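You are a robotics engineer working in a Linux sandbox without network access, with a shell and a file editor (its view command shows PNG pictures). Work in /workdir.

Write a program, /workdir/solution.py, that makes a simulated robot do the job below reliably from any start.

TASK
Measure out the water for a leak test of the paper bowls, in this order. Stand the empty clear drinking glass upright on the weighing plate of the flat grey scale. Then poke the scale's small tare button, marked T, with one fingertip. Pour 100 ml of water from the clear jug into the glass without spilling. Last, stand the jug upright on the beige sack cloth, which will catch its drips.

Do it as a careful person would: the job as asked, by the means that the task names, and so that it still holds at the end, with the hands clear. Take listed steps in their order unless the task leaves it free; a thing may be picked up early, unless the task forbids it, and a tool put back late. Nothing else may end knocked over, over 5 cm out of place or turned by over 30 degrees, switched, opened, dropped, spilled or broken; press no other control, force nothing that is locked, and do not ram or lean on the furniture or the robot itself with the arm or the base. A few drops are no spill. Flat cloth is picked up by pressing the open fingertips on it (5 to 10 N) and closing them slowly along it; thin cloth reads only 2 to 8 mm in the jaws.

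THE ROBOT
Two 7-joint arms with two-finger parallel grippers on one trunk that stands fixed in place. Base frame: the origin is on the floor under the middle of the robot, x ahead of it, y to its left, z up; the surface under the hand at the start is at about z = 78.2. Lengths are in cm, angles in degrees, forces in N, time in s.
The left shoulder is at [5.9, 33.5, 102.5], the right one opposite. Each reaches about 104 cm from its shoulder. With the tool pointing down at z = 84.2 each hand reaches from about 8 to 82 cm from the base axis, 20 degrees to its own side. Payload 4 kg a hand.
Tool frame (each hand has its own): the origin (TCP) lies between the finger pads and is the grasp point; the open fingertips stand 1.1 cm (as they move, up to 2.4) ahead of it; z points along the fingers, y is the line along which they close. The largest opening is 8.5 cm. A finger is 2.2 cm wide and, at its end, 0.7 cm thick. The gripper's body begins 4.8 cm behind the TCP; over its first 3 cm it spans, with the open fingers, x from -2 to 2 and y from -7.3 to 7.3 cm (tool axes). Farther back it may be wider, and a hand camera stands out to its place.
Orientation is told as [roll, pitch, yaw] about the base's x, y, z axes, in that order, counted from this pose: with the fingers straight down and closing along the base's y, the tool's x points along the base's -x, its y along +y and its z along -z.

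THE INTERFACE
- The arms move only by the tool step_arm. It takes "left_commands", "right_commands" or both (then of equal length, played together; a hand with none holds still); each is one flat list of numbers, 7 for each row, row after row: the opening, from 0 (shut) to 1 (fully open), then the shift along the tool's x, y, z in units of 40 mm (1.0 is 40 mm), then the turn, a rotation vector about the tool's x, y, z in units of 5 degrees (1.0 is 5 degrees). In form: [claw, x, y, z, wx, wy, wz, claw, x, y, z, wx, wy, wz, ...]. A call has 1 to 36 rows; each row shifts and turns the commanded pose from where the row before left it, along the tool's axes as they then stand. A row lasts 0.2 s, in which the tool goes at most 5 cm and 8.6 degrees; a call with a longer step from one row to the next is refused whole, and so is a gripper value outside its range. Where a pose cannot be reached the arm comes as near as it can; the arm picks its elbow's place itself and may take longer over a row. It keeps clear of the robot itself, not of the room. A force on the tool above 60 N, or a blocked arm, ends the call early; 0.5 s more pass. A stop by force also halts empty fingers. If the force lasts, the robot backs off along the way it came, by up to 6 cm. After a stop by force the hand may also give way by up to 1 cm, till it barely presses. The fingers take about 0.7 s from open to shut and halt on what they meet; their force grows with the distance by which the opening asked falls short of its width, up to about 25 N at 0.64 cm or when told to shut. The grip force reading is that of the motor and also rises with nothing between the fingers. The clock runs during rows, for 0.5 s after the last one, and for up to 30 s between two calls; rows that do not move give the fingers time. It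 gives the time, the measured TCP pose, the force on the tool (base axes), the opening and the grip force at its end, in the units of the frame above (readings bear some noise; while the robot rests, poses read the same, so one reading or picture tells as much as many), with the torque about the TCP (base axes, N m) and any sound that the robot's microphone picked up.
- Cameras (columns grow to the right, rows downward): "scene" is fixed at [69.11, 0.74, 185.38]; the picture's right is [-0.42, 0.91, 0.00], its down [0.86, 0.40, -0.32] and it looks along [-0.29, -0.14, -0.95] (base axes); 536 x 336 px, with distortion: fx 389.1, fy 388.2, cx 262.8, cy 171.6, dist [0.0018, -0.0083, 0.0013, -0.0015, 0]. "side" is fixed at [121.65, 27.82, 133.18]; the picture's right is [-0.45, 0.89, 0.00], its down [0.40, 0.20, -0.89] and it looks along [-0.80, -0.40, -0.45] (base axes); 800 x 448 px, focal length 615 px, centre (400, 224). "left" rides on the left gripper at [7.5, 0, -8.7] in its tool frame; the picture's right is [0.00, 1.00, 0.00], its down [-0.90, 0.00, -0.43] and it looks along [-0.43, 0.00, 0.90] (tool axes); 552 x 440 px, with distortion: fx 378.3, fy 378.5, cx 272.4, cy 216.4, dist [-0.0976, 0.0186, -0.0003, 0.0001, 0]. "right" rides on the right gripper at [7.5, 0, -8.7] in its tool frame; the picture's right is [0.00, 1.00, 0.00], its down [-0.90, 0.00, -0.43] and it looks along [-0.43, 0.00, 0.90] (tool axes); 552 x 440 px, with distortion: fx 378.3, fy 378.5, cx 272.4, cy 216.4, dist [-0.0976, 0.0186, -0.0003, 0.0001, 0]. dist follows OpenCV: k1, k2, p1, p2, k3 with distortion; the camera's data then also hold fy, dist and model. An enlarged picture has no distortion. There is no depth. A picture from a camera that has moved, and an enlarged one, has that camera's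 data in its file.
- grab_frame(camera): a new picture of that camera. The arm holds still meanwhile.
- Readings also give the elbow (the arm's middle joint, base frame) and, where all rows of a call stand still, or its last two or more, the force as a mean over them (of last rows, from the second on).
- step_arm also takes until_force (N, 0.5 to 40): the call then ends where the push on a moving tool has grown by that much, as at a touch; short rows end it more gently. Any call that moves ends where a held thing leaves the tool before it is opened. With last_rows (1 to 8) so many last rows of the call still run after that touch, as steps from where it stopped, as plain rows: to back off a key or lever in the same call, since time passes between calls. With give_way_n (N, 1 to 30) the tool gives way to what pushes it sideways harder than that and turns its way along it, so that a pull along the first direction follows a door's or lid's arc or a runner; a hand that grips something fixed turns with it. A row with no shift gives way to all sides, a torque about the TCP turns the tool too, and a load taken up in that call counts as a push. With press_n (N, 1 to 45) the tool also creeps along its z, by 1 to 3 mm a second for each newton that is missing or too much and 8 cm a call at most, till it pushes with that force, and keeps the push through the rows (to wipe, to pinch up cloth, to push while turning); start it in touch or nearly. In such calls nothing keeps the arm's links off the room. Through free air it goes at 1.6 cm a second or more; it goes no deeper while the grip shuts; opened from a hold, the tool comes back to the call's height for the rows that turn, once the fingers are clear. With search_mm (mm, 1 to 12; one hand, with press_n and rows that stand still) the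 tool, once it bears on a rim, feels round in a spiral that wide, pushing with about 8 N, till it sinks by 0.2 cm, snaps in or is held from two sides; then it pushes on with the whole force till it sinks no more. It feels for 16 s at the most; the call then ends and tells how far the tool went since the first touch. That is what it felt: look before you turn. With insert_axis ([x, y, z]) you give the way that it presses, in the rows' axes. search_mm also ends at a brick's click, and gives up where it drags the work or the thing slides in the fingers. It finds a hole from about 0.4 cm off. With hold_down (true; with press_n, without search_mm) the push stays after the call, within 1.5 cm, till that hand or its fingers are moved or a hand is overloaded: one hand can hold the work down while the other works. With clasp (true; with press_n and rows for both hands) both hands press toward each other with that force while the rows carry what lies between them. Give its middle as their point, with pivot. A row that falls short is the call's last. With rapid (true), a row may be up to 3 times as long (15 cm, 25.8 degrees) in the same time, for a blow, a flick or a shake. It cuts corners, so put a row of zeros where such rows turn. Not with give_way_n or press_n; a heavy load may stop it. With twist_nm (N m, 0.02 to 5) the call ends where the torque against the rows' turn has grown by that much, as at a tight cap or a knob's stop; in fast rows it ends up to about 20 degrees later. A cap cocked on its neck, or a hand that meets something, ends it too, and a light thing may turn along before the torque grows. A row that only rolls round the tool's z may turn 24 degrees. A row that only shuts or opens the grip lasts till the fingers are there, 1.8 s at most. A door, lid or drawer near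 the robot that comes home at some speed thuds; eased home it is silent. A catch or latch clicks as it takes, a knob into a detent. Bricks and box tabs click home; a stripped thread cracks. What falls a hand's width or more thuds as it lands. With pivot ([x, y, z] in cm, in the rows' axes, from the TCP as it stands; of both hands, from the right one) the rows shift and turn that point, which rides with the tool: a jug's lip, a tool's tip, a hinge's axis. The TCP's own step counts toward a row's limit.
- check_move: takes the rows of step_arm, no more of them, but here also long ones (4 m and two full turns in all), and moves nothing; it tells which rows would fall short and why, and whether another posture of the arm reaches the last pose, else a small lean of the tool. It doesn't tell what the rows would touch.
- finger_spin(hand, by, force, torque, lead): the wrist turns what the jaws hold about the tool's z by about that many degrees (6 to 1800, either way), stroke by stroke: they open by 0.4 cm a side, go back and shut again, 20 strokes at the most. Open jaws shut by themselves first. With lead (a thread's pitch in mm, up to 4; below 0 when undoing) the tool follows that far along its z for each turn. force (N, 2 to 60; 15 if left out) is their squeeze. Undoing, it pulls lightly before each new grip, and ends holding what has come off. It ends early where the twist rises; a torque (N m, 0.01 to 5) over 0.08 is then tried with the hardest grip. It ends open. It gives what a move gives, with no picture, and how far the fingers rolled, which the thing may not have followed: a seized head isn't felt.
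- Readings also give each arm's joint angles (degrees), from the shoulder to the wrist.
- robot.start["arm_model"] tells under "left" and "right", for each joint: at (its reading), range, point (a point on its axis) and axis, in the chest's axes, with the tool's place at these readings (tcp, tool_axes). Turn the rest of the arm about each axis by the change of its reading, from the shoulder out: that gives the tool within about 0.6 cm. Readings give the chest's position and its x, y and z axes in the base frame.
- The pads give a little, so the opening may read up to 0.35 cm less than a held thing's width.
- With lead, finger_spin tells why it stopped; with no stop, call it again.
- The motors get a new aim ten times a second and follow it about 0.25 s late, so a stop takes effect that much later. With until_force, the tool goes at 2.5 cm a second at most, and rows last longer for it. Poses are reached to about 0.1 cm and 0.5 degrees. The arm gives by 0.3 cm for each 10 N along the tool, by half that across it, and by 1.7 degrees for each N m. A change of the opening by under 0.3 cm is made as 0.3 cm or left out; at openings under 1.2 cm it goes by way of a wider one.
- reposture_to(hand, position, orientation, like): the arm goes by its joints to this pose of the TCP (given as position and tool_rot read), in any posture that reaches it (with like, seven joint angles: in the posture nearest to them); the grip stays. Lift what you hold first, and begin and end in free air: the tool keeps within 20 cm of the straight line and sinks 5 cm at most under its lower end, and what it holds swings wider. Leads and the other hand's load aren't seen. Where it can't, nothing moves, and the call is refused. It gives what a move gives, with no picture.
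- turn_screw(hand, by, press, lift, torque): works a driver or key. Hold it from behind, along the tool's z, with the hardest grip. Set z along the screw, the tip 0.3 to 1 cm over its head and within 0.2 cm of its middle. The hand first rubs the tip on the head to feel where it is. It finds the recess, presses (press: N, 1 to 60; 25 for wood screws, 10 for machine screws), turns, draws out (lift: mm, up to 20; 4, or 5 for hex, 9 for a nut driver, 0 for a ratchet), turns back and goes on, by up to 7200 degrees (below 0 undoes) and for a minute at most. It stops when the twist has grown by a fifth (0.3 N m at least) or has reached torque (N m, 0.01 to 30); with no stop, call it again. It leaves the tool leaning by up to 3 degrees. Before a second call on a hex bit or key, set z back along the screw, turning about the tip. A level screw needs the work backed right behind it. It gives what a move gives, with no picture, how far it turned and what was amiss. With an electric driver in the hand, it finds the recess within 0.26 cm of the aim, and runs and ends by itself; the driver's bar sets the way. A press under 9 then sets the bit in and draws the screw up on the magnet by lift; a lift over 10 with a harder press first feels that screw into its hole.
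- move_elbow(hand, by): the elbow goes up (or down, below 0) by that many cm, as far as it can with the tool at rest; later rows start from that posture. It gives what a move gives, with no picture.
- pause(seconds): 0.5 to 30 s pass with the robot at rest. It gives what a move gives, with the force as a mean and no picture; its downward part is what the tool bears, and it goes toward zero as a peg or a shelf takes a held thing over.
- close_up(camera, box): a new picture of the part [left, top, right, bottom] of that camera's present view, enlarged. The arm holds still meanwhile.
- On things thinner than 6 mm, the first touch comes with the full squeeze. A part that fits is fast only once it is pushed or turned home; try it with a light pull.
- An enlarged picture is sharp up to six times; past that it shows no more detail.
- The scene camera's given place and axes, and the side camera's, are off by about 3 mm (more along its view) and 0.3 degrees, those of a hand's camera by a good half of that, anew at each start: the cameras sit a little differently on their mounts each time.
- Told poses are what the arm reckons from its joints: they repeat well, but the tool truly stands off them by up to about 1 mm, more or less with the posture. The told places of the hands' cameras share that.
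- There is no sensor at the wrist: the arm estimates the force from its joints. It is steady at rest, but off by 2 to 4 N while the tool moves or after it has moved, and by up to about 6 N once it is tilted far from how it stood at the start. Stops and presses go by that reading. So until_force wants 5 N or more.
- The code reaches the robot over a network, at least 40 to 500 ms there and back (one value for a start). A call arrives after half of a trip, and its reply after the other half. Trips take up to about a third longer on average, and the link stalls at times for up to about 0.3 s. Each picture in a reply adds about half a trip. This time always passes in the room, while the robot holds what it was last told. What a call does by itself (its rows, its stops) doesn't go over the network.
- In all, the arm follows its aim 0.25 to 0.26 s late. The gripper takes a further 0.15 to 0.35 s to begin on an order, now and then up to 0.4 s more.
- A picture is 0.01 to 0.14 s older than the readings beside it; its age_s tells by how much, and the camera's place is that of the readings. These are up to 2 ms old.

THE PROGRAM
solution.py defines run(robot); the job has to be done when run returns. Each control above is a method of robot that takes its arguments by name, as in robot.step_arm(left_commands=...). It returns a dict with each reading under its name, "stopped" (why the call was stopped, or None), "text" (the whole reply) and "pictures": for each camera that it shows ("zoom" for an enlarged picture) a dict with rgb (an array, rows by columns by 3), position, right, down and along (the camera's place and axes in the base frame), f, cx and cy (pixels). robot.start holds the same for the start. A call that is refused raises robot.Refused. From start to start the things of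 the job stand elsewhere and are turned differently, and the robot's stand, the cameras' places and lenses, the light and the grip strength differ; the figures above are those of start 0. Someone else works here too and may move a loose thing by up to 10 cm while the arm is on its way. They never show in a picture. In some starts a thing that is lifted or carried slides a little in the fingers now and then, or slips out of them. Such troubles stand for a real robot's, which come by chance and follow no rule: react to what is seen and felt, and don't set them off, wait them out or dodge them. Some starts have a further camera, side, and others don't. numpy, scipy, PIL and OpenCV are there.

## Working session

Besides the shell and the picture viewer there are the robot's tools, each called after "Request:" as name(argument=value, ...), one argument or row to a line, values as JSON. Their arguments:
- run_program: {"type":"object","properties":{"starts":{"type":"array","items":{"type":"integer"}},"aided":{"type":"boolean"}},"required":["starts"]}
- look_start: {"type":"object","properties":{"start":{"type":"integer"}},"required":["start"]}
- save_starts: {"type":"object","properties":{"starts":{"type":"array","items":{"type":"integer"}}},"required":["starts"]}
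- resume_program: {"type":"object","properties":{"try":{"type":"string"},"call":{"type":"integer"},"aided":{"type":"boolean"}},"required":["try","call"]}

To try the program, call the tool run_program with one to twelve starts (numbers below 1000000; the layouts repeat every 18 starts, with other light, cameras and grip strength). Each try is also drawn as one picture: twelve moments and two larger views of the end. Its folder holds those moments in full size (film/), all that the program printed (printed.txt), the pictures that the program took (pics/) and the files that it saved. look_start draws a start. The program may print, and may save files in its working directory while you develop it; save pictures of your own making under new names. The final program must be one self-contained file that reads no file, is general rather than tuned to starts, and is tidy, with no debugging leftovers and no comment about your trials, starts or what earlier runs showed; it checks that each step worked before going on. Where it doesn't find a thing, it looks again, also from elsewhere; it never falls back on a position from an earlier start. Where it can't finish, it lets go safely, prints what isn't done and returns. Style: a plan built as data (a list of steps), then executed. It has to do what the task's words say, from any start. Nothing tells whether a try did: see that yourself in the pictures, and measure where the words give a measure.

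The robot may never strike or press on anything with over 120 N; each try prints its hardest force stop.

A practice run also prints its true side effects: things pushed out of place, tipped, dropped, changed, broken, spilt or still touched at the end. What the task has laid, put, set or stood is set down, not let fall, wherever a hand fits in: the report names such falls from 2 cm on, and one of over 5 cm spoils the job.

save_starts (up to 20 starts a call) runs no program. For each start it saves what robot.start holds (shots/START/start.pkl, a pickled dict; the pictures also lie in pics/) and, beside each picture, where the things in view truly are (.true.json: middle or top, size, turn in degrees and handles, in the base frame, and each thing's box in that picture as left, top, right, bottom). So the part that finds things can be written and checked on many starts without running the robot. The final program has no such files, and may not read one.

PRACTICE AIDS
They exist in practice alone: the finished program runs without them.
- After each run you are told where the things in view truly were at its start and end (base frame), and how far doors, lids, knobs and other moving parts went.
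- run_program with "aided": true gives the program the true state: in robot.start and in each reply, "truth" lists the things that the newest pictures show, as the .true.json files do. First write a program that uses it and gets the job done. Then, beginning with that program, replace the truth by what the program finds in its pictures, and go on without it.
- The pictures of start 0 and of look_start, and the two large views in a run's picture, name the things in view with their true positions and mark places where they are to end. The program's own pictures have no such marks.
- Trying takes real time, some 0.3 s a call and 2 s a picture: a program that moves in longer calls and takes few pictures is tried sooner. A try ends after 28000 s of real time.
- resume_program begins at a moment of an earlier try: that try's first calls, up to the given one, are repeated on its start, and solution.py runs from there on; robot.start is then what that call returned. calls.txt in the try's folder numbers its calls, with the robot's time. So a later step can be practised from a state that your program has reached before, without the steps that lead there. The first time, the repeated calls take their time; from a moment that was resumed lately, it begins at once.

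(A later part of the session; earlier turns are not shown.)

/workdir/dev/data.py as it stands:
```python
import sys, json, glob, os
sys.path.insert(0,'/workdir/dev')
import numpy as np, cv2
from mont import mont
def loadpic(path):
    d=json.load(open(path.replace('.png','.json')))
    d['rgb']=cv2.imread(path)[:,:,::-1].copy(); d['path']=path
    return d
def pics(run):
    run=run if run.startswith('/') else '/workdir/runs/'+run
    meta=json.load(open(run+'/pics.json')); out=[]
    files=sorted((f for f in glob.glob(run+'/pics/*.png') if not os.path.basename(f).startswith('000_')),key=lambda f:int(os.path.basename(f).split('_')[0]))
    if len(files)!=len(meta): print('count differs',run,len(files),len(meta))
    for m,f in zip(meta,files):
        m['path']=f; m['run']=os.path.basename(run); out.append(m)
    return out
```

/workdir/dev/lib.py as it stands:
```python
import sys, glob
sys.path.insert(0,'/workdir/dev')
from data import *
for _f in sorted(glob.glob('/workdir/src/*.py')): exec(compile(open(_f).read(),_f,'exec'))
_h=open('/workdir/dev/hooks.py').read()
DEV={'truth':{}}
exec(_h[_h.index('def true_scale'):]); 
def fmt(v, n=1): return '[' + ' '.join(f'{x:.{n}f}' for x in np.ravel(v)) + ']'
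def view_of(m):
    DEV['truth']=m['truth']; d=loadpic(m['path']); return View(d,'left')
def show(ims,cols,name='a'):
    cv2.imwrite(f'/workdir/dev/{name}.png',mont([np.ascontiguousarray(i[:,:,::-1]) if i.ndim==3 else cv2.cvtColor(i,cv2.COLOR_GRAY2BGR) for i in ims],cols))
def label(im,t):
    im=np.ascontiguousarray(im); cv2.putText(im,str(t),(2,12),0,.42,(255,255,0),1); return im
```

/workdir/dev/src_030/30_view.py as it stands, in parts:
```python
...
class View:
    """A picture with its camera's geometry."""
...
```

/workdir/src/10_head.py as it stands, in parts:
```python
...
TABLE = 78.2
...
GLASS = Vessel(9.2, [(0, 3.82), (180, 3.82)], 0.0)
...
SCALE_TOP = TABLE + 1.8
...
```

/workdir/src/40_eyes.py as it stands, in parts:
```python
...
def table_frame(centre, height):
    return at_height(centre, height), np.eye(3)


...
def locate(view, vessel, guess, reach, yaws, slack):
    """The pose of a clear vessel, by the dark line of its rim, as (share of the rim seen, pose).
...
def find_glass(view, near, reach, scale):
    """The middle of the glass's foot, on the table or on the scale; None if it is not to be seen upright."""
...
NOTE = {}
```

Request:
run_program(
  starts=[300,301,302,303,304,305,306,307,308,309,310,311],
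)

```text
start 300: the program ran to its end; ended at 290 s after 242 calls; force stops 0; side effects: none; picture: runs/032_start300/film.png
truly, at the start (base frame, cm): tumbler middle [45.0, 27.0, 82.8], turned -159.0 degrees; kitchen scale pan top [38.3, 5.0, 80.0], turned -90.0 degrees; kitchen scale tare button middle [27.9, -0.5, 80.1], slid to -0.0 (shut 0.0, open 0.2); water jug middle [38.6, -20.0, 88.7], turned -136.0 degrees; sack cloth middle [75.7, -20.9, 79.0], its own corners [[64.3, 10.0, 78.3], [49.2, -34.8, 78.5], [86.3, -52.5, 79.4], [102.5, -4.9, 78.8]], 94% lying open; paper offcut middle [56.3, 26.8, 78.7], turned -89.0 degrees; kitchen scale middle [36.5, 5.0, 79.1], turned -90.0 degrees; paper offcut middle [55.2, 32.3, 78.5], turned -90.0 degrees; long paper trimming middle [58.6, 31.0, 79.2], its own corners [[51.8, 36.6, 79.0], [55.0, 32.0, 79.6], [66.0, 26.0, 78.5], [52.9, 37.5, 78.9]], 100% lying open; paper offcut middle [59.6, 24.4, 78.5], turned -86.0 degrees; paper offcut middle [57.0, 36.6, 80.9], turned -99.0 degrees; paper offcut middle [57.4, 33.0, 78.7], turned -90.0 degrees; paper offcut middle [60.1, 28.7, 78.7], turned -90.0 degrees; paper offcut middle [58.4, 32.4, 78.9], turned -89.0 degrees; paper offcut middle [65.4, 31.3, 80.6], turned -90.0 degrees; paper offcut middle [56.6, 37.9, 78.4], turned -90.0 degrees
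truly, at the end (base frame, cm): tumbler middle [38.3, 5.1, 84.6], turned -159.0 degrees; kitchen scale pan top [38.3, 5.0, 80.0], turned -90.0 degrees; kitchen scale tare button middle [27.9, -0.5, 80.1], slid to -0.0 (shut 0.0, open 0.2); water jug middle [71.6, -19.7, 88.8], turned -44.0 degrees; sack cloth middle [75.4, -21.1, 78.8], its own corners [[64.3, 10.0, 78.3], [48.7, -36.1, 78.5], [86.3, -52.4, 79.5], [102.6, -4.9, 78.8]], 96% lying open; kitchen scale middle [36.5, 5.0, 79.1], turned -90.0 degrees
truly, parts that move: kitchen scale tare button slides from 0 (shut) to 2 (open) mm: -0 at the start, -0 to 2 on the way, -0 at the end
Done: the scale shows 100 g.

start 301: the program ran to its end; ended at 293 s after 272 calls; force stops 0; side effects: none; picture: runs/032_start301/film.png
truly, at the start (base frame, cm): tumbler middle [51.4, 27.9, 82.8], turned -114.0 degrees; kitchen scale pan top [48.3, 0.0, 80.0], turned -90.0 degrees; kitchen scale tare button middle [37.9, -5.5, 80.1], slid to -0.0 (shut 0.0, open 0.2); water jug middle [46.6, -29.7, 88.7], turned -127.0 degrees; sack cloth middle [85.7, -25.9, 79.0], its own corners [[74.3, 5.0, 78.3], [59.2, -39.9, 78.5], [96.3, -57.5, 79.4], [112.5, -9.9, 78.8]], 94% lying open; kitchen scale middle [46.5, 0.0, 79.1], turned -90.0 degrees; paper offcut middle [66.3, 21.8, 78.7], turned -89.0 degrees; paper offcut middle [65.2, 27.3, 78.5], turned -90.0 degrees; paper offcut middle [69.6, 19.4, 78.5], turned -86.0 degrees; long paper trimming middle [68.6, 26.0, 79.2], its own corners [[61.8, 31.6, 79.0], [65.0, 27.0, 79.6], [76.0, 21.0, 78.5], [62.9, 32.5, 78.9]], 100% lying open; paper offcut middle [67.4, 28.0, 78.7], turned -90.0 degrees; paper offcut middle [67.0, 31.6, 80.9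], turned -99.0 degrees; paper offcut middle [70.1, 23.7, 78.7], turned -90.0 degrees; paper offcut middle [68.4, 27.4, 78.9], turned -89.0 degrees; paper offcut middle [66.6, 32.9, 78.4], turned -90.0 degrees
truly, at the end (base frame, cm): tumbler middle [48.2, -0.2, 84.6], turned -113.0 degrees; kitchen scale pan top [48.3, 0.0, 80.0], turned -90.0 degrees; kitchen scale tare button middle [37.9, -5.5, 80.1], slid to -0.0 (shut 0.0, open 0.2); water jug middle [80.6, -24.3, 88.8], turned -74.0 degrees; sack cloth middle [85.4, -26.1, 78.8], its own corners [[74.4, 5.1, 78.3], [58.7, -41.2, 78.5], [96.3, -57.4, 79.6], [112.6, -9.9, 78.8]], 96% lying open; kitchen scale middle [46.5, 0.0, 79.1], turned -90.0 degrees
truly, parts that move: kitchen scale tare button slides from 0 (shut) to 2 (open) mm: -0 at the start, -0 to 2 on the way, -0 at the end
Done: the scale shows 100 g.

start 302: the program ran to its end; ended at 302 s after 250 calls; force stops 0; side effects: none; picture: runs/032_start302/film.png
truly, at the start (base frame, cm): tumbler middle [33.9, 28.7, 82.8], turned 33.0 degrees; kitchen scale pan top [43.3, 5.0, 80.0], turned -90.0 degrees; kitchen scale tare button middle [32.9, -0.5, 80.1], slid to -0.0 (shut 0.0, open 0.2); water jug middle [41.0, -40.6, 88.7], turned 163.0 degrees; sack cloth middle [80.7, -20.9, 79.0], its own corners [[69.3, 10.1, 78.3], [54.2, -34.8, 78.5], [91.3, -52.5, 79.4], [107.5, -4.9, 78.8]], 94% lying open; kitchen scale middle [41.5, 5.0, 79.1], turned -90.0 degrees
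truly, at the end (base frame, cm): tumbler middle [43.3, 4.7, 84.6], turned 30.0 degrees; kitchen scale pan top [43.3, 5.0, 80.0], turned -90.0 degrees; kitchen scale tare button middle [32.9, -0.5, 80.1], slid to -0.0 (shut 0.0, open 0.2); water jug middle [77.0, -20.1, 88.8], turned -59.0 degrees; sack cloth middle [80.4, -21.1, 78.8], its own corners [[69.3, 10.1, 78.3], [53.6, -36.2, 78.5], [91.3, -52.4, 79.5], [107.6, -4.9, 78.8]], 96% lying open; kitchen scale middle [41.5, 5.0, 79.1], turned -90.0 degrees
truly, parts that move: kitchen scale tare button slides from 0 (shut) to 2 (open) mm: -0 at the start, -0 to 2 on the way, -0 at the end
Done: the scale shows 99 g.

start 303: the program ran to its end; ended at 333 s after 247 calls; force stops 0; side effects: none; picture: runs/032_start303/film.png
truly, at the start (base frame, cm): tumbler middle [42.1, 35.7, 82.8], turned 43.0 degrees; kitchen scale pan top [43.3, 5.0, 80.0], turned -90.0 degrees; kitchen scale tare button middle [32.9, -0.5, 80.1], slid to -0.0 (shut 0.0, open 0.2); water jug middle [42.0, -24.4, 88.7], turned 132.0 degrees; sack cloth middle [80.7, -20.9, 79.0], its own corners [[69.3, 10.1, 78.3], [54.2, -34.8, 78.5], [91.3, -52.5, 79.4], [107.5, -4.9, 78.8]], 94% lying open; kitchen scale middle [41.5, 5.0, 79.1], turned -90.0 degrees; paper offcut middle [61.3, 26.8, 78.7], turned -89.0 degrees; paper offcut middle [60.2, 32.3, 78.5], turned -90.0 degrees; paper offcut middle [62.0, 36.6, 80.9], turned -99.0 degrees; long paper trimming middle [63.6, 31.0, 79.2], its own corners [[56.8, 36.6, 79.0], [60.0, 32.0, 79.6], [71.0, 26.0, 78.5], [57.9, 37.5, 78.9]], 100% lying open; paper offcut middle [62.3, 33.0, 78.7], turned -90.0 degrees; paper offcut middle [64.6, 24.5, 78.5],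 turned -86.0 degrees; paper offcut middle [63.4, 32.4, 78.9], turned -89.0 degrees; paper offcut middle [65.1, 28.7, 78.7], turned -90.0 degrees
truly, at the end (base frame, cm): tumbler middle [43.5, 4.8, 84.6], turned 43.0 degrees; kitchen scale pan top [43.3, 5.0, 80.0], turned -90.0 degrees; kitchen scale tare button middle [32.9, -0.5, 80.1], slid to -0.0 (shut 0.0, open 0.2); water jug middle [76.9, -20.0, 88.8], turned -57.0 degrees; sack cloth middle [80.4, -21.1, 78.8], its own corners [[69.3, 10.0, 78.3], [53.6, -36.2, 78.5], [91.3, -52.4, 79.5], [107.6, -4.9, 78.8]], 96% lying open; kitchen scale middle [41.5, 5.0, 79.1], turned -90.0 degrees
truly, parts that move: kitchen scale tare button slides from 0 (shut) to 2 (open) mm: -0 at the start, -0 to 2 on the way, -0 at the end
Done: the scale shows 100 g.

start 304: the program ran to its end; ended at 322 s after 270 calls; force stops 0; side effects: none; picture: runs/032_start304/film.png
truly, at the start (base frame, cm): tumbler middle [48.4, 26.7, 82.8], turned 180.0 degrees; kitchen scale pan top [48.3, 10.0, 80.0], turned -90.0 degrees; kitchen scale tare button middle [37.9, 4.5, 80.1], slid to -0.0 (shut 0.0, open 0.2); water jug middle [41.4, -19.4, 88.7], turned -45.0 degrees; sack cloth middle [85.7, -15.9, 79.0], its own corners [[74.3, 15.0, 78.3], [59.2, -29.9, 78.5], [96.3, -47.5, 79.4], [112.5, 0.1, 78.8]], 94% lying open; kitchen scale middle [46.5, 10.0, 79.1], turned -90.0 degrees
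truly, at the end (base frame, cm): tumbler middle [48.8, 10.4, 84.6], turned -180.0 degrees; kitchen scale pan top [48.3, 10.0, 80.0], turned -90.0 degrees; kitchen scale tare button middle [37.9, 4.5, 80.1], slid to -0.0 (shut 0.0, open 0.2); water jug middle [83.1, -16.7, 88.8], turned -59.0 degrees; sack cloth middle [85.4, -16.1, 78.8], its own corners [[74.3, 15.0, 78.3], [58.6, -31.2, 78.5], [96.3, -47.5, 79.4], [112.6, 0.1, 78.8]], 96% lying open; kitchen scale middle [46.5, 10.0, 79.1], turned -90.0 degrees; paper offcut middle [66.3, 31.8, 78.7], turned -89.0 degrees; paper offcut middle [65.2, 37.3, 78.5], turned -90.0 degrees
truly, parts that move: kitchen scale tare button slides from 0 (shut) to 2 (open) mm: -0 at the start, -0 to 2 on the way, -0 at the end
Trouble (turn the jug's handle to the hand): the right hand did not get there: stopped in row 4 (right hand): the force on the tool changed by as much as was asked; the commanded pose now lies on the row's line, as far along as the tool got
Done: the scale shows 99 g.

start 305: the program ran to its end; ended at 313 s after 264 calls; force stops 0; side effects: none; picture: runs/032_start305/film.png
truly, at the start (base frame, cm): tumbler middle [48.6, 20.7, 82.8], turned -40.0 degrees; kitchen scale pan top [43.3, 5.0, 80.0], turned -90.0 degrees; kitchen scale tare button middle [32.9, -0.5, 80.1], slid to -0.0 (shut 0.0, open 0.2); water jug middle [41.3, -25.9, 88.7], turned -76.0 degrees; sack cloth middle [80.7, -20.9, 79.0], its own corners [[69.3, 10.0, 78.3], [54.2, -34.8, 78.5], [91.3, -52.5, 79.4], [107.5, -4.9, 78.8]], 94% lying open; kitchen scale middle [41.5, 5.0, 79.1], turned -90.0 degrees
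truly, at the end (base frame, cm): tumbler middle [43.5, 5.0, 84.6], turned -39.0 degrees; kitchen scale pan top [43.3, 5.0, 80.0], turned -90.0 degrees; kitchen scale tare button middle [32.9, -0.5, 80.1], slid to -0.0 (shut 0.0, open 0.2); water jug middle [77.4, -19.9, 88.8], turned -59.0 degrees; sack cloth middle [80.4, -21.1, 78.8], its own corners [[69.3, 10.0, 78.3], [53.6, -36.2, 78.5], [91.3, -52.4, 79.6], [107.6, -4.9, 78.8]], 96% lying open; kitchen scale middle [41.5, 5.0, 79.1], turned -90.0 degrees
truly, parts that move: kitchen scale tare button slides from 0 (shut) to 2 (open) mm: -0 at the start, -0 to 2 on the way, -0 at the end
Trouble (stand the glass on the weighing plate): the glass is not where it was
Done: the scale shows 100 g.

start 306: the program ran to its end; ended at 359 s after 257 calls; force stops 0; side effects: none; picture: runs/032_start306/film.png
truly, at the start (base frame, cm): tumbler middle [42.0, 24.6, 82.8], turned 173.0 degrees; kitchen scale pan top [43.3, 0.0, 80.0], turned -90.0 degrees; kitchen scale tare button middle [32.9, -5.5, 80.1], slid to -0.0 (shut 0.0, open 0.2); water jug middle [41.0, -31.9, 88.7], turned 174.0 degrees; sack cloth middle [80.7, -25.9, 79.0], its own corners [[69.3, 5.0, 78.3], [54.2, -39.8, 78.5], [91.3, -57.5, 79.4], [107.5, -9.9, 78.8]], 94% lying open; kitchen scale middle [41.5, 0.0, 79.1], turned -90.0 degrees; paper offcut middle [61.3, 21.8, 78.7], turned -89.0 degrees; paper offcut middle [64.6, 19.4, 78.5], turned -86.0 degrees; paper offcut middle [60.2, 27.3, 78.5], turned -90.0 degrees; paper offcut middle [65.1, 23.7, 78.7], turned -90.0 degrees; long paper trimming middle [63.6, 26.0, 79.2], its own corners [[56.8, 31.6, 79.0], [60.0, 27.0, 79.6], [71.0, 21.0, 78.5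], [57.9, 32.5, 78.9]], 100% lying open; paper offcut middle [62.4, 28.0, 78.7], turned -90.0 degrees; paper offcut middle [63.4, 27.4, 78.9], turned -89.0 degrees; paper offcut middle [62.0, 31.6, 80.9], turned -99.0 degrees; paper offcut middle [70.4, 26.3, 80.6], turned -90.0 degrees; paper offcut middle [61.6, 32.9, 78.4], turned -90.0 degrees
truly, at the end (base frame, cm): tumbler middle [43.5, 0.0, 84.6], turned 173.0 degrees; kitchen scale pan top [43.3, 0.0, 80.0], turned -90.0 degrees; kitchen scale tare button middle [32.9, -5.5, 80.1], slid to -0.0 (shut 0.0, open 0.2); water jug middle [77.1, -22.2, 88.8], turned -59.0 degrees; sack cloth middle [80.4, -26.1, 78.8], its own corners [[69.4, 5.1, 78.3], [53.7, -41.2, 78.5], [91.3, -57.4, 79.6], [107.6, -9.9, 78.8]], 96% lying open; kitchen scale middle [41.5, 0.0, 79.1], turned -90.0 degrees
truly, parts that move: kitchen scale tare button slides from 0 (shut) to 2 (open) mm: -0 at the start, -0 to 2 on the way, -0 at the end
Trouble (stand the glass on the weighing plate): the glass is not where it was
Done: the scale shows 99 g.

start 307: the program ran to its end; ended at 313 s after 239 calls; force stops 0; side effects: none; picture: runs/032_start307/film.png
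truly, at the start (base frame, cm): tumbler middle [37.8, 26.5, 82.8], turned -150.0 degrees; kitchen scale pan top [43.3, 5.0, 80.0], turned -90.0 degrees; kitchen scale tare button middle [32.9, -0.5, 80.1], slid to -0.0 (shut 0.0, open 0.2); water jug middle [41.4, -17.9, 88.7], turned -164.0 degrees; sack cloth middle [80.7, -20.9, 79.0], its own corners [[69.3, 10.1, 78.3], [54.2, -34.8, 78.5], [91.3, -52.5, 79.4], [107.5, -4.9, 78.8]], 94% lying open; kitchen scale middle [41.5, 5.0, 79.1], turned -90.0 degrees
truly, at the end (base frame, cm): tumbler middle [43.5, 4.8, 84.6], turned -150.0 degrees; kitchen scale pan top [43.3, 5.0, 80.0], turned -90.0 degrees; kitchen scale tare button middle [32.9, -0.5, 80.1], slid to -0.0 (shut 0.0, open 0.2); water jug middle [77.1, -19.9, 88.8], turned -59.0 degrees; sack cloth middle [80.4, -21.1, 78.8], its own corners [[69.3, 10.1, 78.3], [53.6, -36.2, 78.5], [91.3, -52.4, 79.6], [107.6, -4.9, 78.8]], 96% lying open; kitchen scale middle [41.5, 5.0, 79.1], turned -90.0 degrees
truly, parts that move: kitchen scale tare button slides from 0 (shut) to 2 (open) mm: -0 at the start, -0 to 2 on the way, -0 at the end
Done: the scale shows 99 g.

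start 308: the program ran to its end; ended at 304 s after 247 calls; force stops 0; side effects: none; picture: runs/032_start308/film.png
truly, at the start (base frame, cm): tumbler middle [51.9, 21.3, 82.8], turned 93.0 degrees; kitchen scale pan top [48.3, 5.0, 80.0], turned -90.0 degrees; kitchen scale tare button middle [37.9, -0.5, 80.1], slid to -0.0 (shut 0.0, open 0.2); water jug middle [40.5, -30.1, 88.7], turned -4.0 degrees; sack cloth middle [85.7, -20.9, 79.0], its own corners [[74.3, 10.0, 78.3], [59.2, -34.9, 78.5], [96.3, -52.5, 79.4], [112.5, -4.9, 78.8]], 94% lying open; kitchen scale middle [46.5, 5.0, 79.1], turned -90.0 degrees
truly, at the end (base frame, cm): tumbler middle [48.5, 4.7, 84.6], turned 94.0 degrees; kitchen scale pan top [48.3, 5.0, 80.0], turned -90.0 degrees; kitchen scale tare button middle [37.9, -0.5, 80.1], slid to -0.0 (shut 0.0, open 0.2); water jug middle [82.7, -18.1, 88.8], turned -74.0 degrees; sack cloth middle [85.4, -21.1, 78.8], its own corners [[74.3, 10.1, 78.3], [58.6, -36.2, 78.5], [96.3, -52.4, 79.5], [112.6, -4.9, 78.8]], 97% lying open; kitchen scale middle [46.5, 5.0, 79.1], turned -90.0 degrees
truly, parts that move: kitchen scale tare button slides from 0 (shut) to 2 (open) mm: -0 at the start, -0 to 2 on the way, -0 at the end
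Done: the scale shows 100 g.

start 309: the program ran to its end; ended at 260 s after 228 calls; force stops 0; side effects: none; picture: runs/032_start309/film.png
truly, at the start (base frame, cm): tumbler middle [30.0, 43.5, 82.8], turned -149.0 degrees; kitchen scale pan top [38.3, 0.0, 80.0], turned -90.0 degrees; kitchen scale tare button middle [27.9, -5.5, 80.1], slid to -0.0 (shut 0.0, open 0.2); water jug middle [34.0, -34.0, 88.7], turned -35.0 degrees; sack cloth middle [75.7, -25.9, 79.0], its own corners [[64.3, 5.0, 78.3], [49.2, -39.8, 78.5], [86.3, -57.5, 79.4], [102.5, -9.9, 78.8]], 94% lying open; kitchen scale middle [36.5, 0.0, 79.1], turned -90.0 degrees; paper offcut middle [57.0, 31.6, 80.9], turned -99.0 degrees; paper offcut middle [55.2, 27.3, 78.5], turned -90.0 degrees; paper offcut middle [56.3, 21.8, 78.7], turned -89.0 degrees; long paper trimming middle [58.6, 26.0, 79.2], its own corners [[51.8, 31.6, 79.0], [55.0, 27.0, 79.6], [66.0, 21.0, 78.5], [52.9, 32.5, 78.9]], 100% lying open; paper offcut middle [57.4, 28.0, 78.7], turned -90.0 degrees; paper offcut middle [58.4, 27.4, 78.9], turned -89.0 degrees
truly, at the end (base frame, cm): tumbler middle [38.7, 0.5, 84.6], turned -150.0 degrees; kitchen scale pan top [38.3, 0.0, 80.0], turned -90.0 degrees; kitchen scale tare button middle [27.9, -5.5, 80.1], slid to -0.0 (shut 0.0, open 0.2); water jug middle [73.2, -20.4, 88.8], turned -58.0 degrees; sack cloth middle [75.4, -26.1, 78.8], its own corners [[64.3, 5.1, 78.3], [48.7, -41.3, 78.5], [86.3, -57.4, 79.6], [102.6, -9.9, 78.8]], 96% lying open; kitchen scale middle [36.5, 0.0, 79.1], turned -90.0 degrees
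truly, parts that move: kitchen scale tare button slides from 0 (shut) to 2 (open) mm: -0 at the start, -0 to 2 on the way, -0 at the end
Done: the scale shows 99 g.

start 310: the program ran to its end; ended at 333 s after 240 calls; force stops 0; side effects: none; picture: runs/032_start310/film.png
truly, at the start (base frame, cm): tumbler middle [39.1, 35.5, 82.8], turned 33.0 degrees; kitchen scale pan top [43.3, 5.0, 80.0], turned -90.0 degrees; kitchen scale tare button middle [32.9, -0.5, 80.1], slid to -0.0 (shut 0.0, open 0.2); water jug middle [44.7, -25.9, 88.7], turned -88.0 degrees; sack cloth middle [80.7, -20.9, 79.0], its own corners [[69.3, 10.0, 78.3], [54.2, -34.8, 78.5], [91.3, -52.5, 79.4], [107.5, -4.9, 78.8]], 94% lying open; kitchen scale middle [41.5, 5.0, 79.1], turned -90.0 degrees; paper offcut middle [61.3, 26.8, 78.7], turned -89.0 degrees; paper offcut middle [60.2, 32.3, 78.5], turned -90.0 degrees; paper offcut middle [64.6, 24.4, 78.5], turned -86.0 degrees; long paper trimming middle [63.6, 31.0, 79.2], its own corners [[56.8, 36.6, 79.0], [60.0, 32.0, 79.6], [71.0, 26.0, 78.5], [57.9, 37.5, 78.9]], 100% lying open; paper offcut middle [65.1, 28.7, 78.7], turned -90.0 degrees; paper offcut middle [62.4, 33.0, 78.7], turned -90.0 degrees; paper offcut middle [62.0, 36.6, 80.9], turned -99.0 degrees; paper offcut middle [63.4, 32.4, 78.9], turned -89.0 degrees
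truly, at the end (base frame, cm): tumbler middle [43.6, 4.9, 84.6], turned 33.0 degrees; kitchen scale pan top [43.3, 5.0, 80.0], turned -90.0 degrees; kitchen scale tare button middle [32.9, -0.5, 80.1], slid to -0.0 (shut 0.0, open 0.2); water jug middle [77.0, -20.0, 88.8], turned -58.0 degrees; sack cloth middle [80.4, -21.1, 78.8], its own corners [[69.3, 10.0, 78.3], [53.6, -36.2, 78.5], [91.3, -52.4, 79.6], [107.6, -4.9, 78.8]], 96% lying open; kitchen scale middle [41.5, 5.0, 79.1], turned -90.0 degrees
truly, parts that move: kitchen scale tare button slides from 0 (shut) to 2 (open) mm: -0 at the start, -0 to 2 on the way, -0 at the end
Done: the scale shows 100 g.

start 311: the program ran to its end; ended at 354 s after 283 calls; force stops 0; side effects: none; picture: runs/032_start311/film.png
truly, at the start (base frame, cm): tumbler middle [44.8, 24.3, 82.8], turned 147.0 degrees; kitchen scale pan top [43.3, 5.0, 80.0], turned -90.0 degrees; kitchen scale tare button middle [32.9, -0.5, 80.1], slid to -0.0 (shut 0.0, open 0.2); water jug middle [45.5, -37.7, 88.7], turned 87.0 degrees; sack cloth middle [80.7, -20.9, 79.0], its own corners [[69.3, 10.1, 78.3], [54.2, -34.8, 78.5], [91.3, -52.5, 79.4], [107.5, -4.9, 78.8]], 94% lying open; kitchen scale middle [41.5, 5.0, 79.1], turned -90.0 degrees; paper offcut middle [61.3, 26.8, 78.7], turned -89.0 degrees; paper offcut middle [60.2, 32.3, 78.5], turned -90.0 degrees; paper offcut middle [64.6, 24.5, 78.5], turned -86.0 degrees; long paper trimming middle [63.6, 31.0, 79.2], its own corners [[56.8, 36.6, 79.0], [60.0, 32.0, 79.6], [71.0, 26.0, 78.5], [57.9, 37.5, 78.9]], 100% lying open; paper offcut middle [62.3, 33.0, 78.7], turned -90.0 degrees; paper offcut middle [65.1, 28.7, 78.7],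 turned -90.0 degrees; paper offcut middle [62.0, 36.6, 80.9], turned -99.0 degrees; paper offcut middle [63.4, 32.4, 78.9], turned -89.0 degrees; paper offcut middle [61.6, 37.9, 78.4], turned -90.0 degrees; paper offcut middle [70.4, 31.3, 80.6], turned -90.0 degrees
truly, at the end (base frame, cm): tumbler middle [43.5, 5.1, 84.6], turned 148.0 degrees; kitchen scale pan top [43.3, 5.0, 80.0], turned -90.0 degrees; kitchen scale tare button middle [32.9, -0.5, 80.1], slid to -0.0 (shut 0.0, open 0.2); water jug middle [77.0, -18.0, 88.8], turned -59.0 degrees; sack cloth middle [80.4, -21.0, 78.8], its own corners [[69.4, 10.1, 78.3], [53.7, -36.2, 78.5], [91.3, -52.4, 79.6], [107.6, -4.9, 78.8]], 96% lying open; kitchen scale middle [41.5, 5.0, 79.1], turned -90.0 degrees
truly, parts that move: kitchen scale tare button slides from 0 (shut) to 2 (open) mm: -0 at the start, -0 to 2 on the way, -0 at the end
Trouble (stand the glass on the weighing plate): the glass has slid in the fingers
Done: the scale shows 100 g.
```

```bash
cd /workdir; cmp solution.py dev/final_032.py && echo "solution.py is the tested build"; ls runs/032_start311 runs/032_start311/film; head -5 runs/032_start311/calls.txt | cut -c1-200; cd dev; cat > x.py <<'E'
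from lib import *
ims=[]
for s in range(300,312):
    fs=sorted(glob.glob(f'/workdir/runs/032_start{s}/pics/*zoom.png'),key=lambda f:int(os.path.basename(f).split('_')[0]))
    im=cv2.imread(fs[-1])[:,:,::-1]
    ims.append(label(cv2.resize(im,(280,220)),s))
show(ims,4)
E
python3 x.py
```

```text
solution.py is the tested build
runs/032_start311:
calls.txt
film
film.png
pics
printed.txt
solution.py

runs/032_start311/film:
00_0s.png
01_26s.png
02_46s.png
03_71s.png
04_89s.png
05_114s.png
06_141s.png
07_170s.png
08_208s.png
09_259s.png
10_303s.png
11_354s.png
1 9.4 s reposture_to
2 10.2 s step_arm
3 18.6 s reposture_to
4 18.7 s grab_frame
5 21.9 s step_arm
```

View /workdir/dev/a.png

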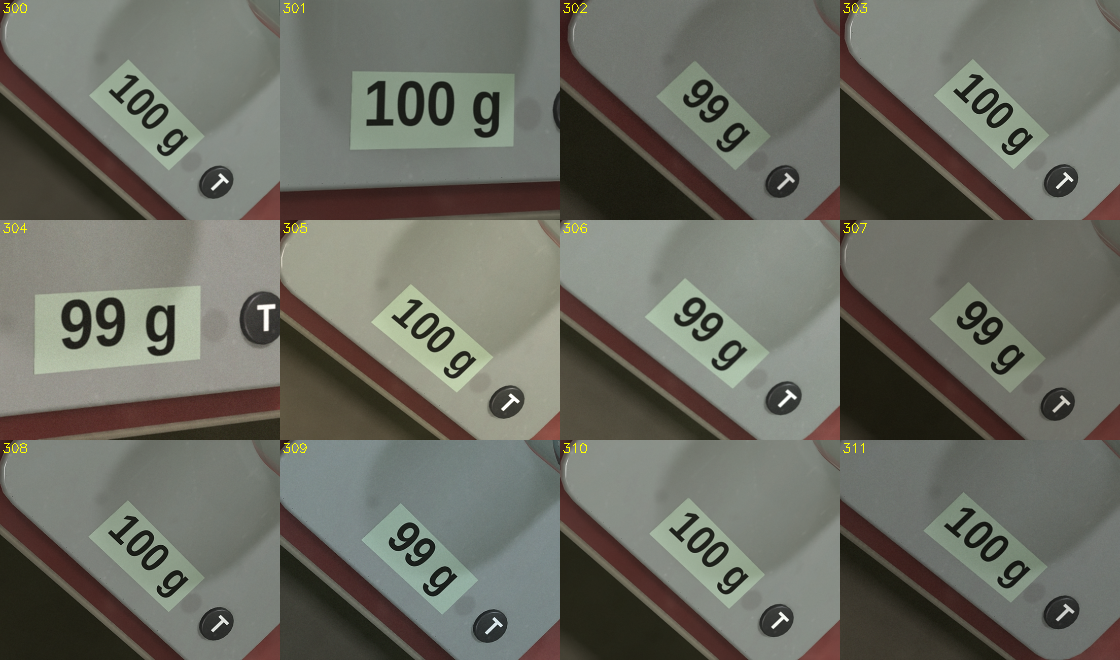

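View /workdir/runs/032_start311/film.png

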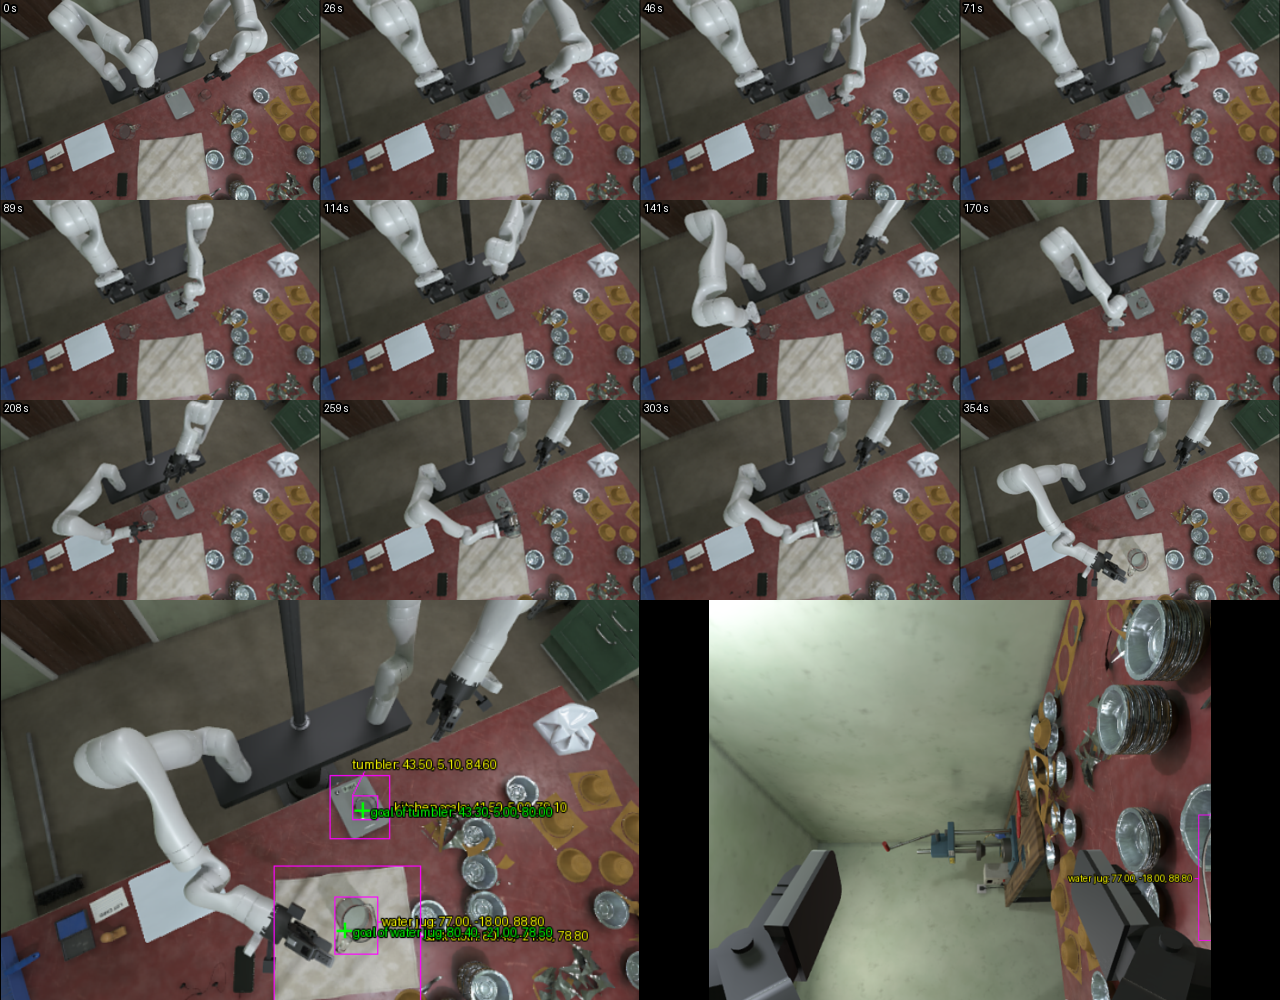

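```bash
cd /workdir/dev; cat > x.py <<'E'
from lib import *
ims=[]
for s in range(300,312):
    f=sorted(glob.glob(f'/workdir/runs/032_start{s}/film/11_*'))[0]
    im=cv2.imread(f)[:,:,::-1]; h,w=im.shape[:2]
    ims.append(label(cv2.resize(im[int(.25*h):,int(.3*w):int(.8*w)],(320,300)),s))
show(ims,4,'a')
ims=[]
for s in (305,306,311):
    fs=[f for f in sorted(glob.glob(f'/workdir/runs/032_start{s}/pics/*left.png')) if not os.path.basename(f).startswith('000')]
    for f in (fs[1:6] if s!=311 else fs[3:8]):
        d=loadpic(f); v=View(d,'left')
        g=find_glass(v,np.array([44,26,TABLE]),28,(np.array([41.5,5 if s!=306 else 0,SCALE_TOP]),np.eye(3)))
        print(s,os.path.basename(f),'camera',fmt(v.eye),'glass',None if g is None else fmt(g))
        ims.append(label(cv2.resize(d['rgb'],(276,220)),f'{s} {os.path.basename(f)}'))
show(ims,5,'b')
E
python3 x.py; cd ..; sed -n 40,75p runs/032_start304/calls.txt | cut -c1-160
```

```text
305 008_left.png camera [34.9 29.0 132.0] glass [48.3 20.6 78.2]
305 014_left.png camera [55.8 20.6 103.9] glass [48.5 20.5 78.2]
305 016_left.png camera [59.0 20.5 99.2] glass [46.3 25.6 78.2]
305 023_left.png camera [38.3 4.9 120.0] glass [46.2 25.6 78.2]
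305 026_left.png camera [44.5 20.5 120.0] glass [46.2 25.6 78.2]
306 008_left.png camera [35.0 29.0 132.0] glass None
306 011_left.png camera [32.0 42.0 134.0] glass [41.9 24.9 78.2]
306 017_left.png camera [49.4 24.9 103.9] glass [42.0 24.6 78.2]
306 019_left.png camera [52.6 24.6 99.2] glass [42.1 30.7 78.2]
306 026_left.png camera [38.5 0.3 120.0] glass None
311 016_left.png camera [55.6 24.4 99.1] glass [45.2 24.4 78.2]
311 020_left.png camera [52.6 24.3 93.7] glass None
311 024_left.png camera [52.1 18.6 96.6] glass [44.3 18.7 78.2]
311 026_left.png camera [52.2 18.6 98.7] glass None
311 028_left.png camera [51.8 15.1 98.7] glass None
40 84.5 s reposture_to
41 84.7 s grab_frame
42 84.9 s close_up
43 86.1 s step_arm
44 86.2 s grab_frame
45 87.5 s step_arm
46 87.6 s grab_frame
47 88.5 s close_up
48 92.9 s reposture_to
49 93.0 s check_move
50 94.7 s step_arm
51 95.7 s step_arm
52 95.9 s grab_frame
53 97.4 s step_arm
54 97.6 s grab_frame
55 101.0 s step_arm
56 102.9 s step_arm
57 104.8 s step_arm
58 106.3 s step_arm
59 108.4 s step_arm
60 110.1 s step_arm
61 112.4 s step_arm
62 113.6 s step_arm
63 115.3 s step_arm
64 116.4 s step_arm
65 116.5 s grab_frame
66 119.1 s step_arm
67 119.2 s grab_frame
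68 120.1 s close_up
69 123.1 s step_arm
70 123.3 s check_move
71 125.0 s step_arm
72 126.0 s step_arm
73 126.2 s grab_frame
74 127.7 s step_arm
75 127.8 s grab_frame
```

View /workdir/dev/a.png

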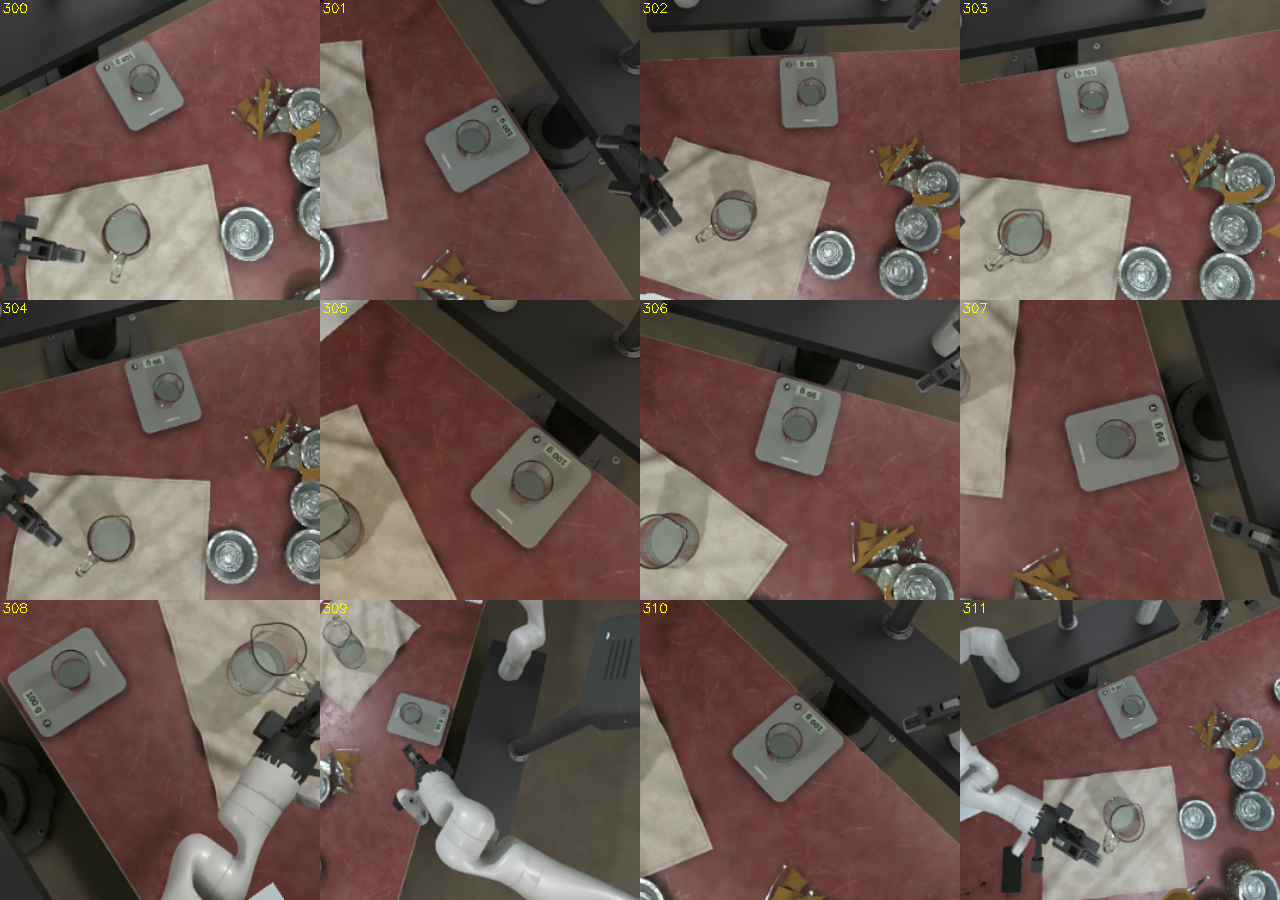

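View /workdir/dev/b.png

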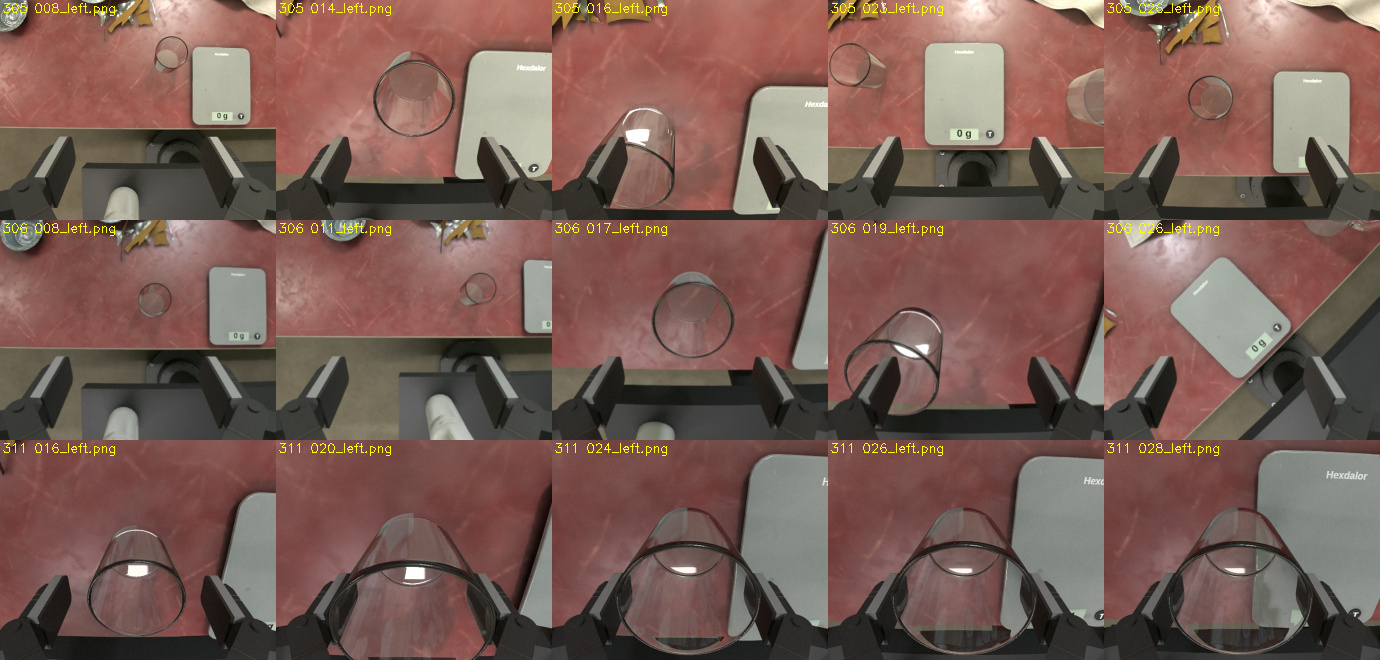

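```bash
cd /workdir/dev; cat > x.py <<'E'
from lib import *
for s in range(300,312):
    fs=[f for f in sorted(glob.glob(f'/workdir/runs/032_start{s}/pics/*left.png')) if not os.path.basename(f).startswith('000')]
    for f in fs[1:3 if s==306 else 2]:
        v=View(loadpic(f),'left')
        seen,(foot,_)=locate(v,GLASS,table_frame(v.eye,TABLE),28,[0],np.array([5,5,.1,.5,.5,.1]))
        print(s,os.path.basename(f),'seen %.2f strength %.2f'%(seen,NOTE['strength']),fmt(foot))
E
python3 x.py
```

```text
300 007_left.png seen 0.87 strength 0.29 [44.7 27.1 78.1]
301 009_left.png seen 0.93 strength 0.34 [51.4 27.7 78.3]
302 007_left.png seen 0.81 strength 0.20 [33.9 28.6 78.2]
303 008_left.png seen 0.96 strength 0.32 [42.1 35.6 78.2]
304 007_left.png seen 0.87 strength 0.29 [48.5 27.2 78.2]
305 008_left.png seen 0.97 strength 0.34 [48.3 20.6 78.2]
306 008_left.png seen 0.63 strength 0.20 [42.0 24.8 78.2]
306 011_left.png seen 0.87 strength 0.26 [41.9 24.9 78.2]
307 007_left.png seen 0.78 strength 0.27 [37.7 26.5 78.2]
308 007_left.png seen 0.99 strength 0.38 [52.0 21.1 78.4]
309 007_left.png seen 0.84 strength 0.30 [29.8 43.7 78.2]
310 007_left.png seen 0.88 strength 0.28 [39.2 35.5 78.1]
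311 008_left.png seen 0.99 strength 0.33 [45.0 24.3 78.2]
```

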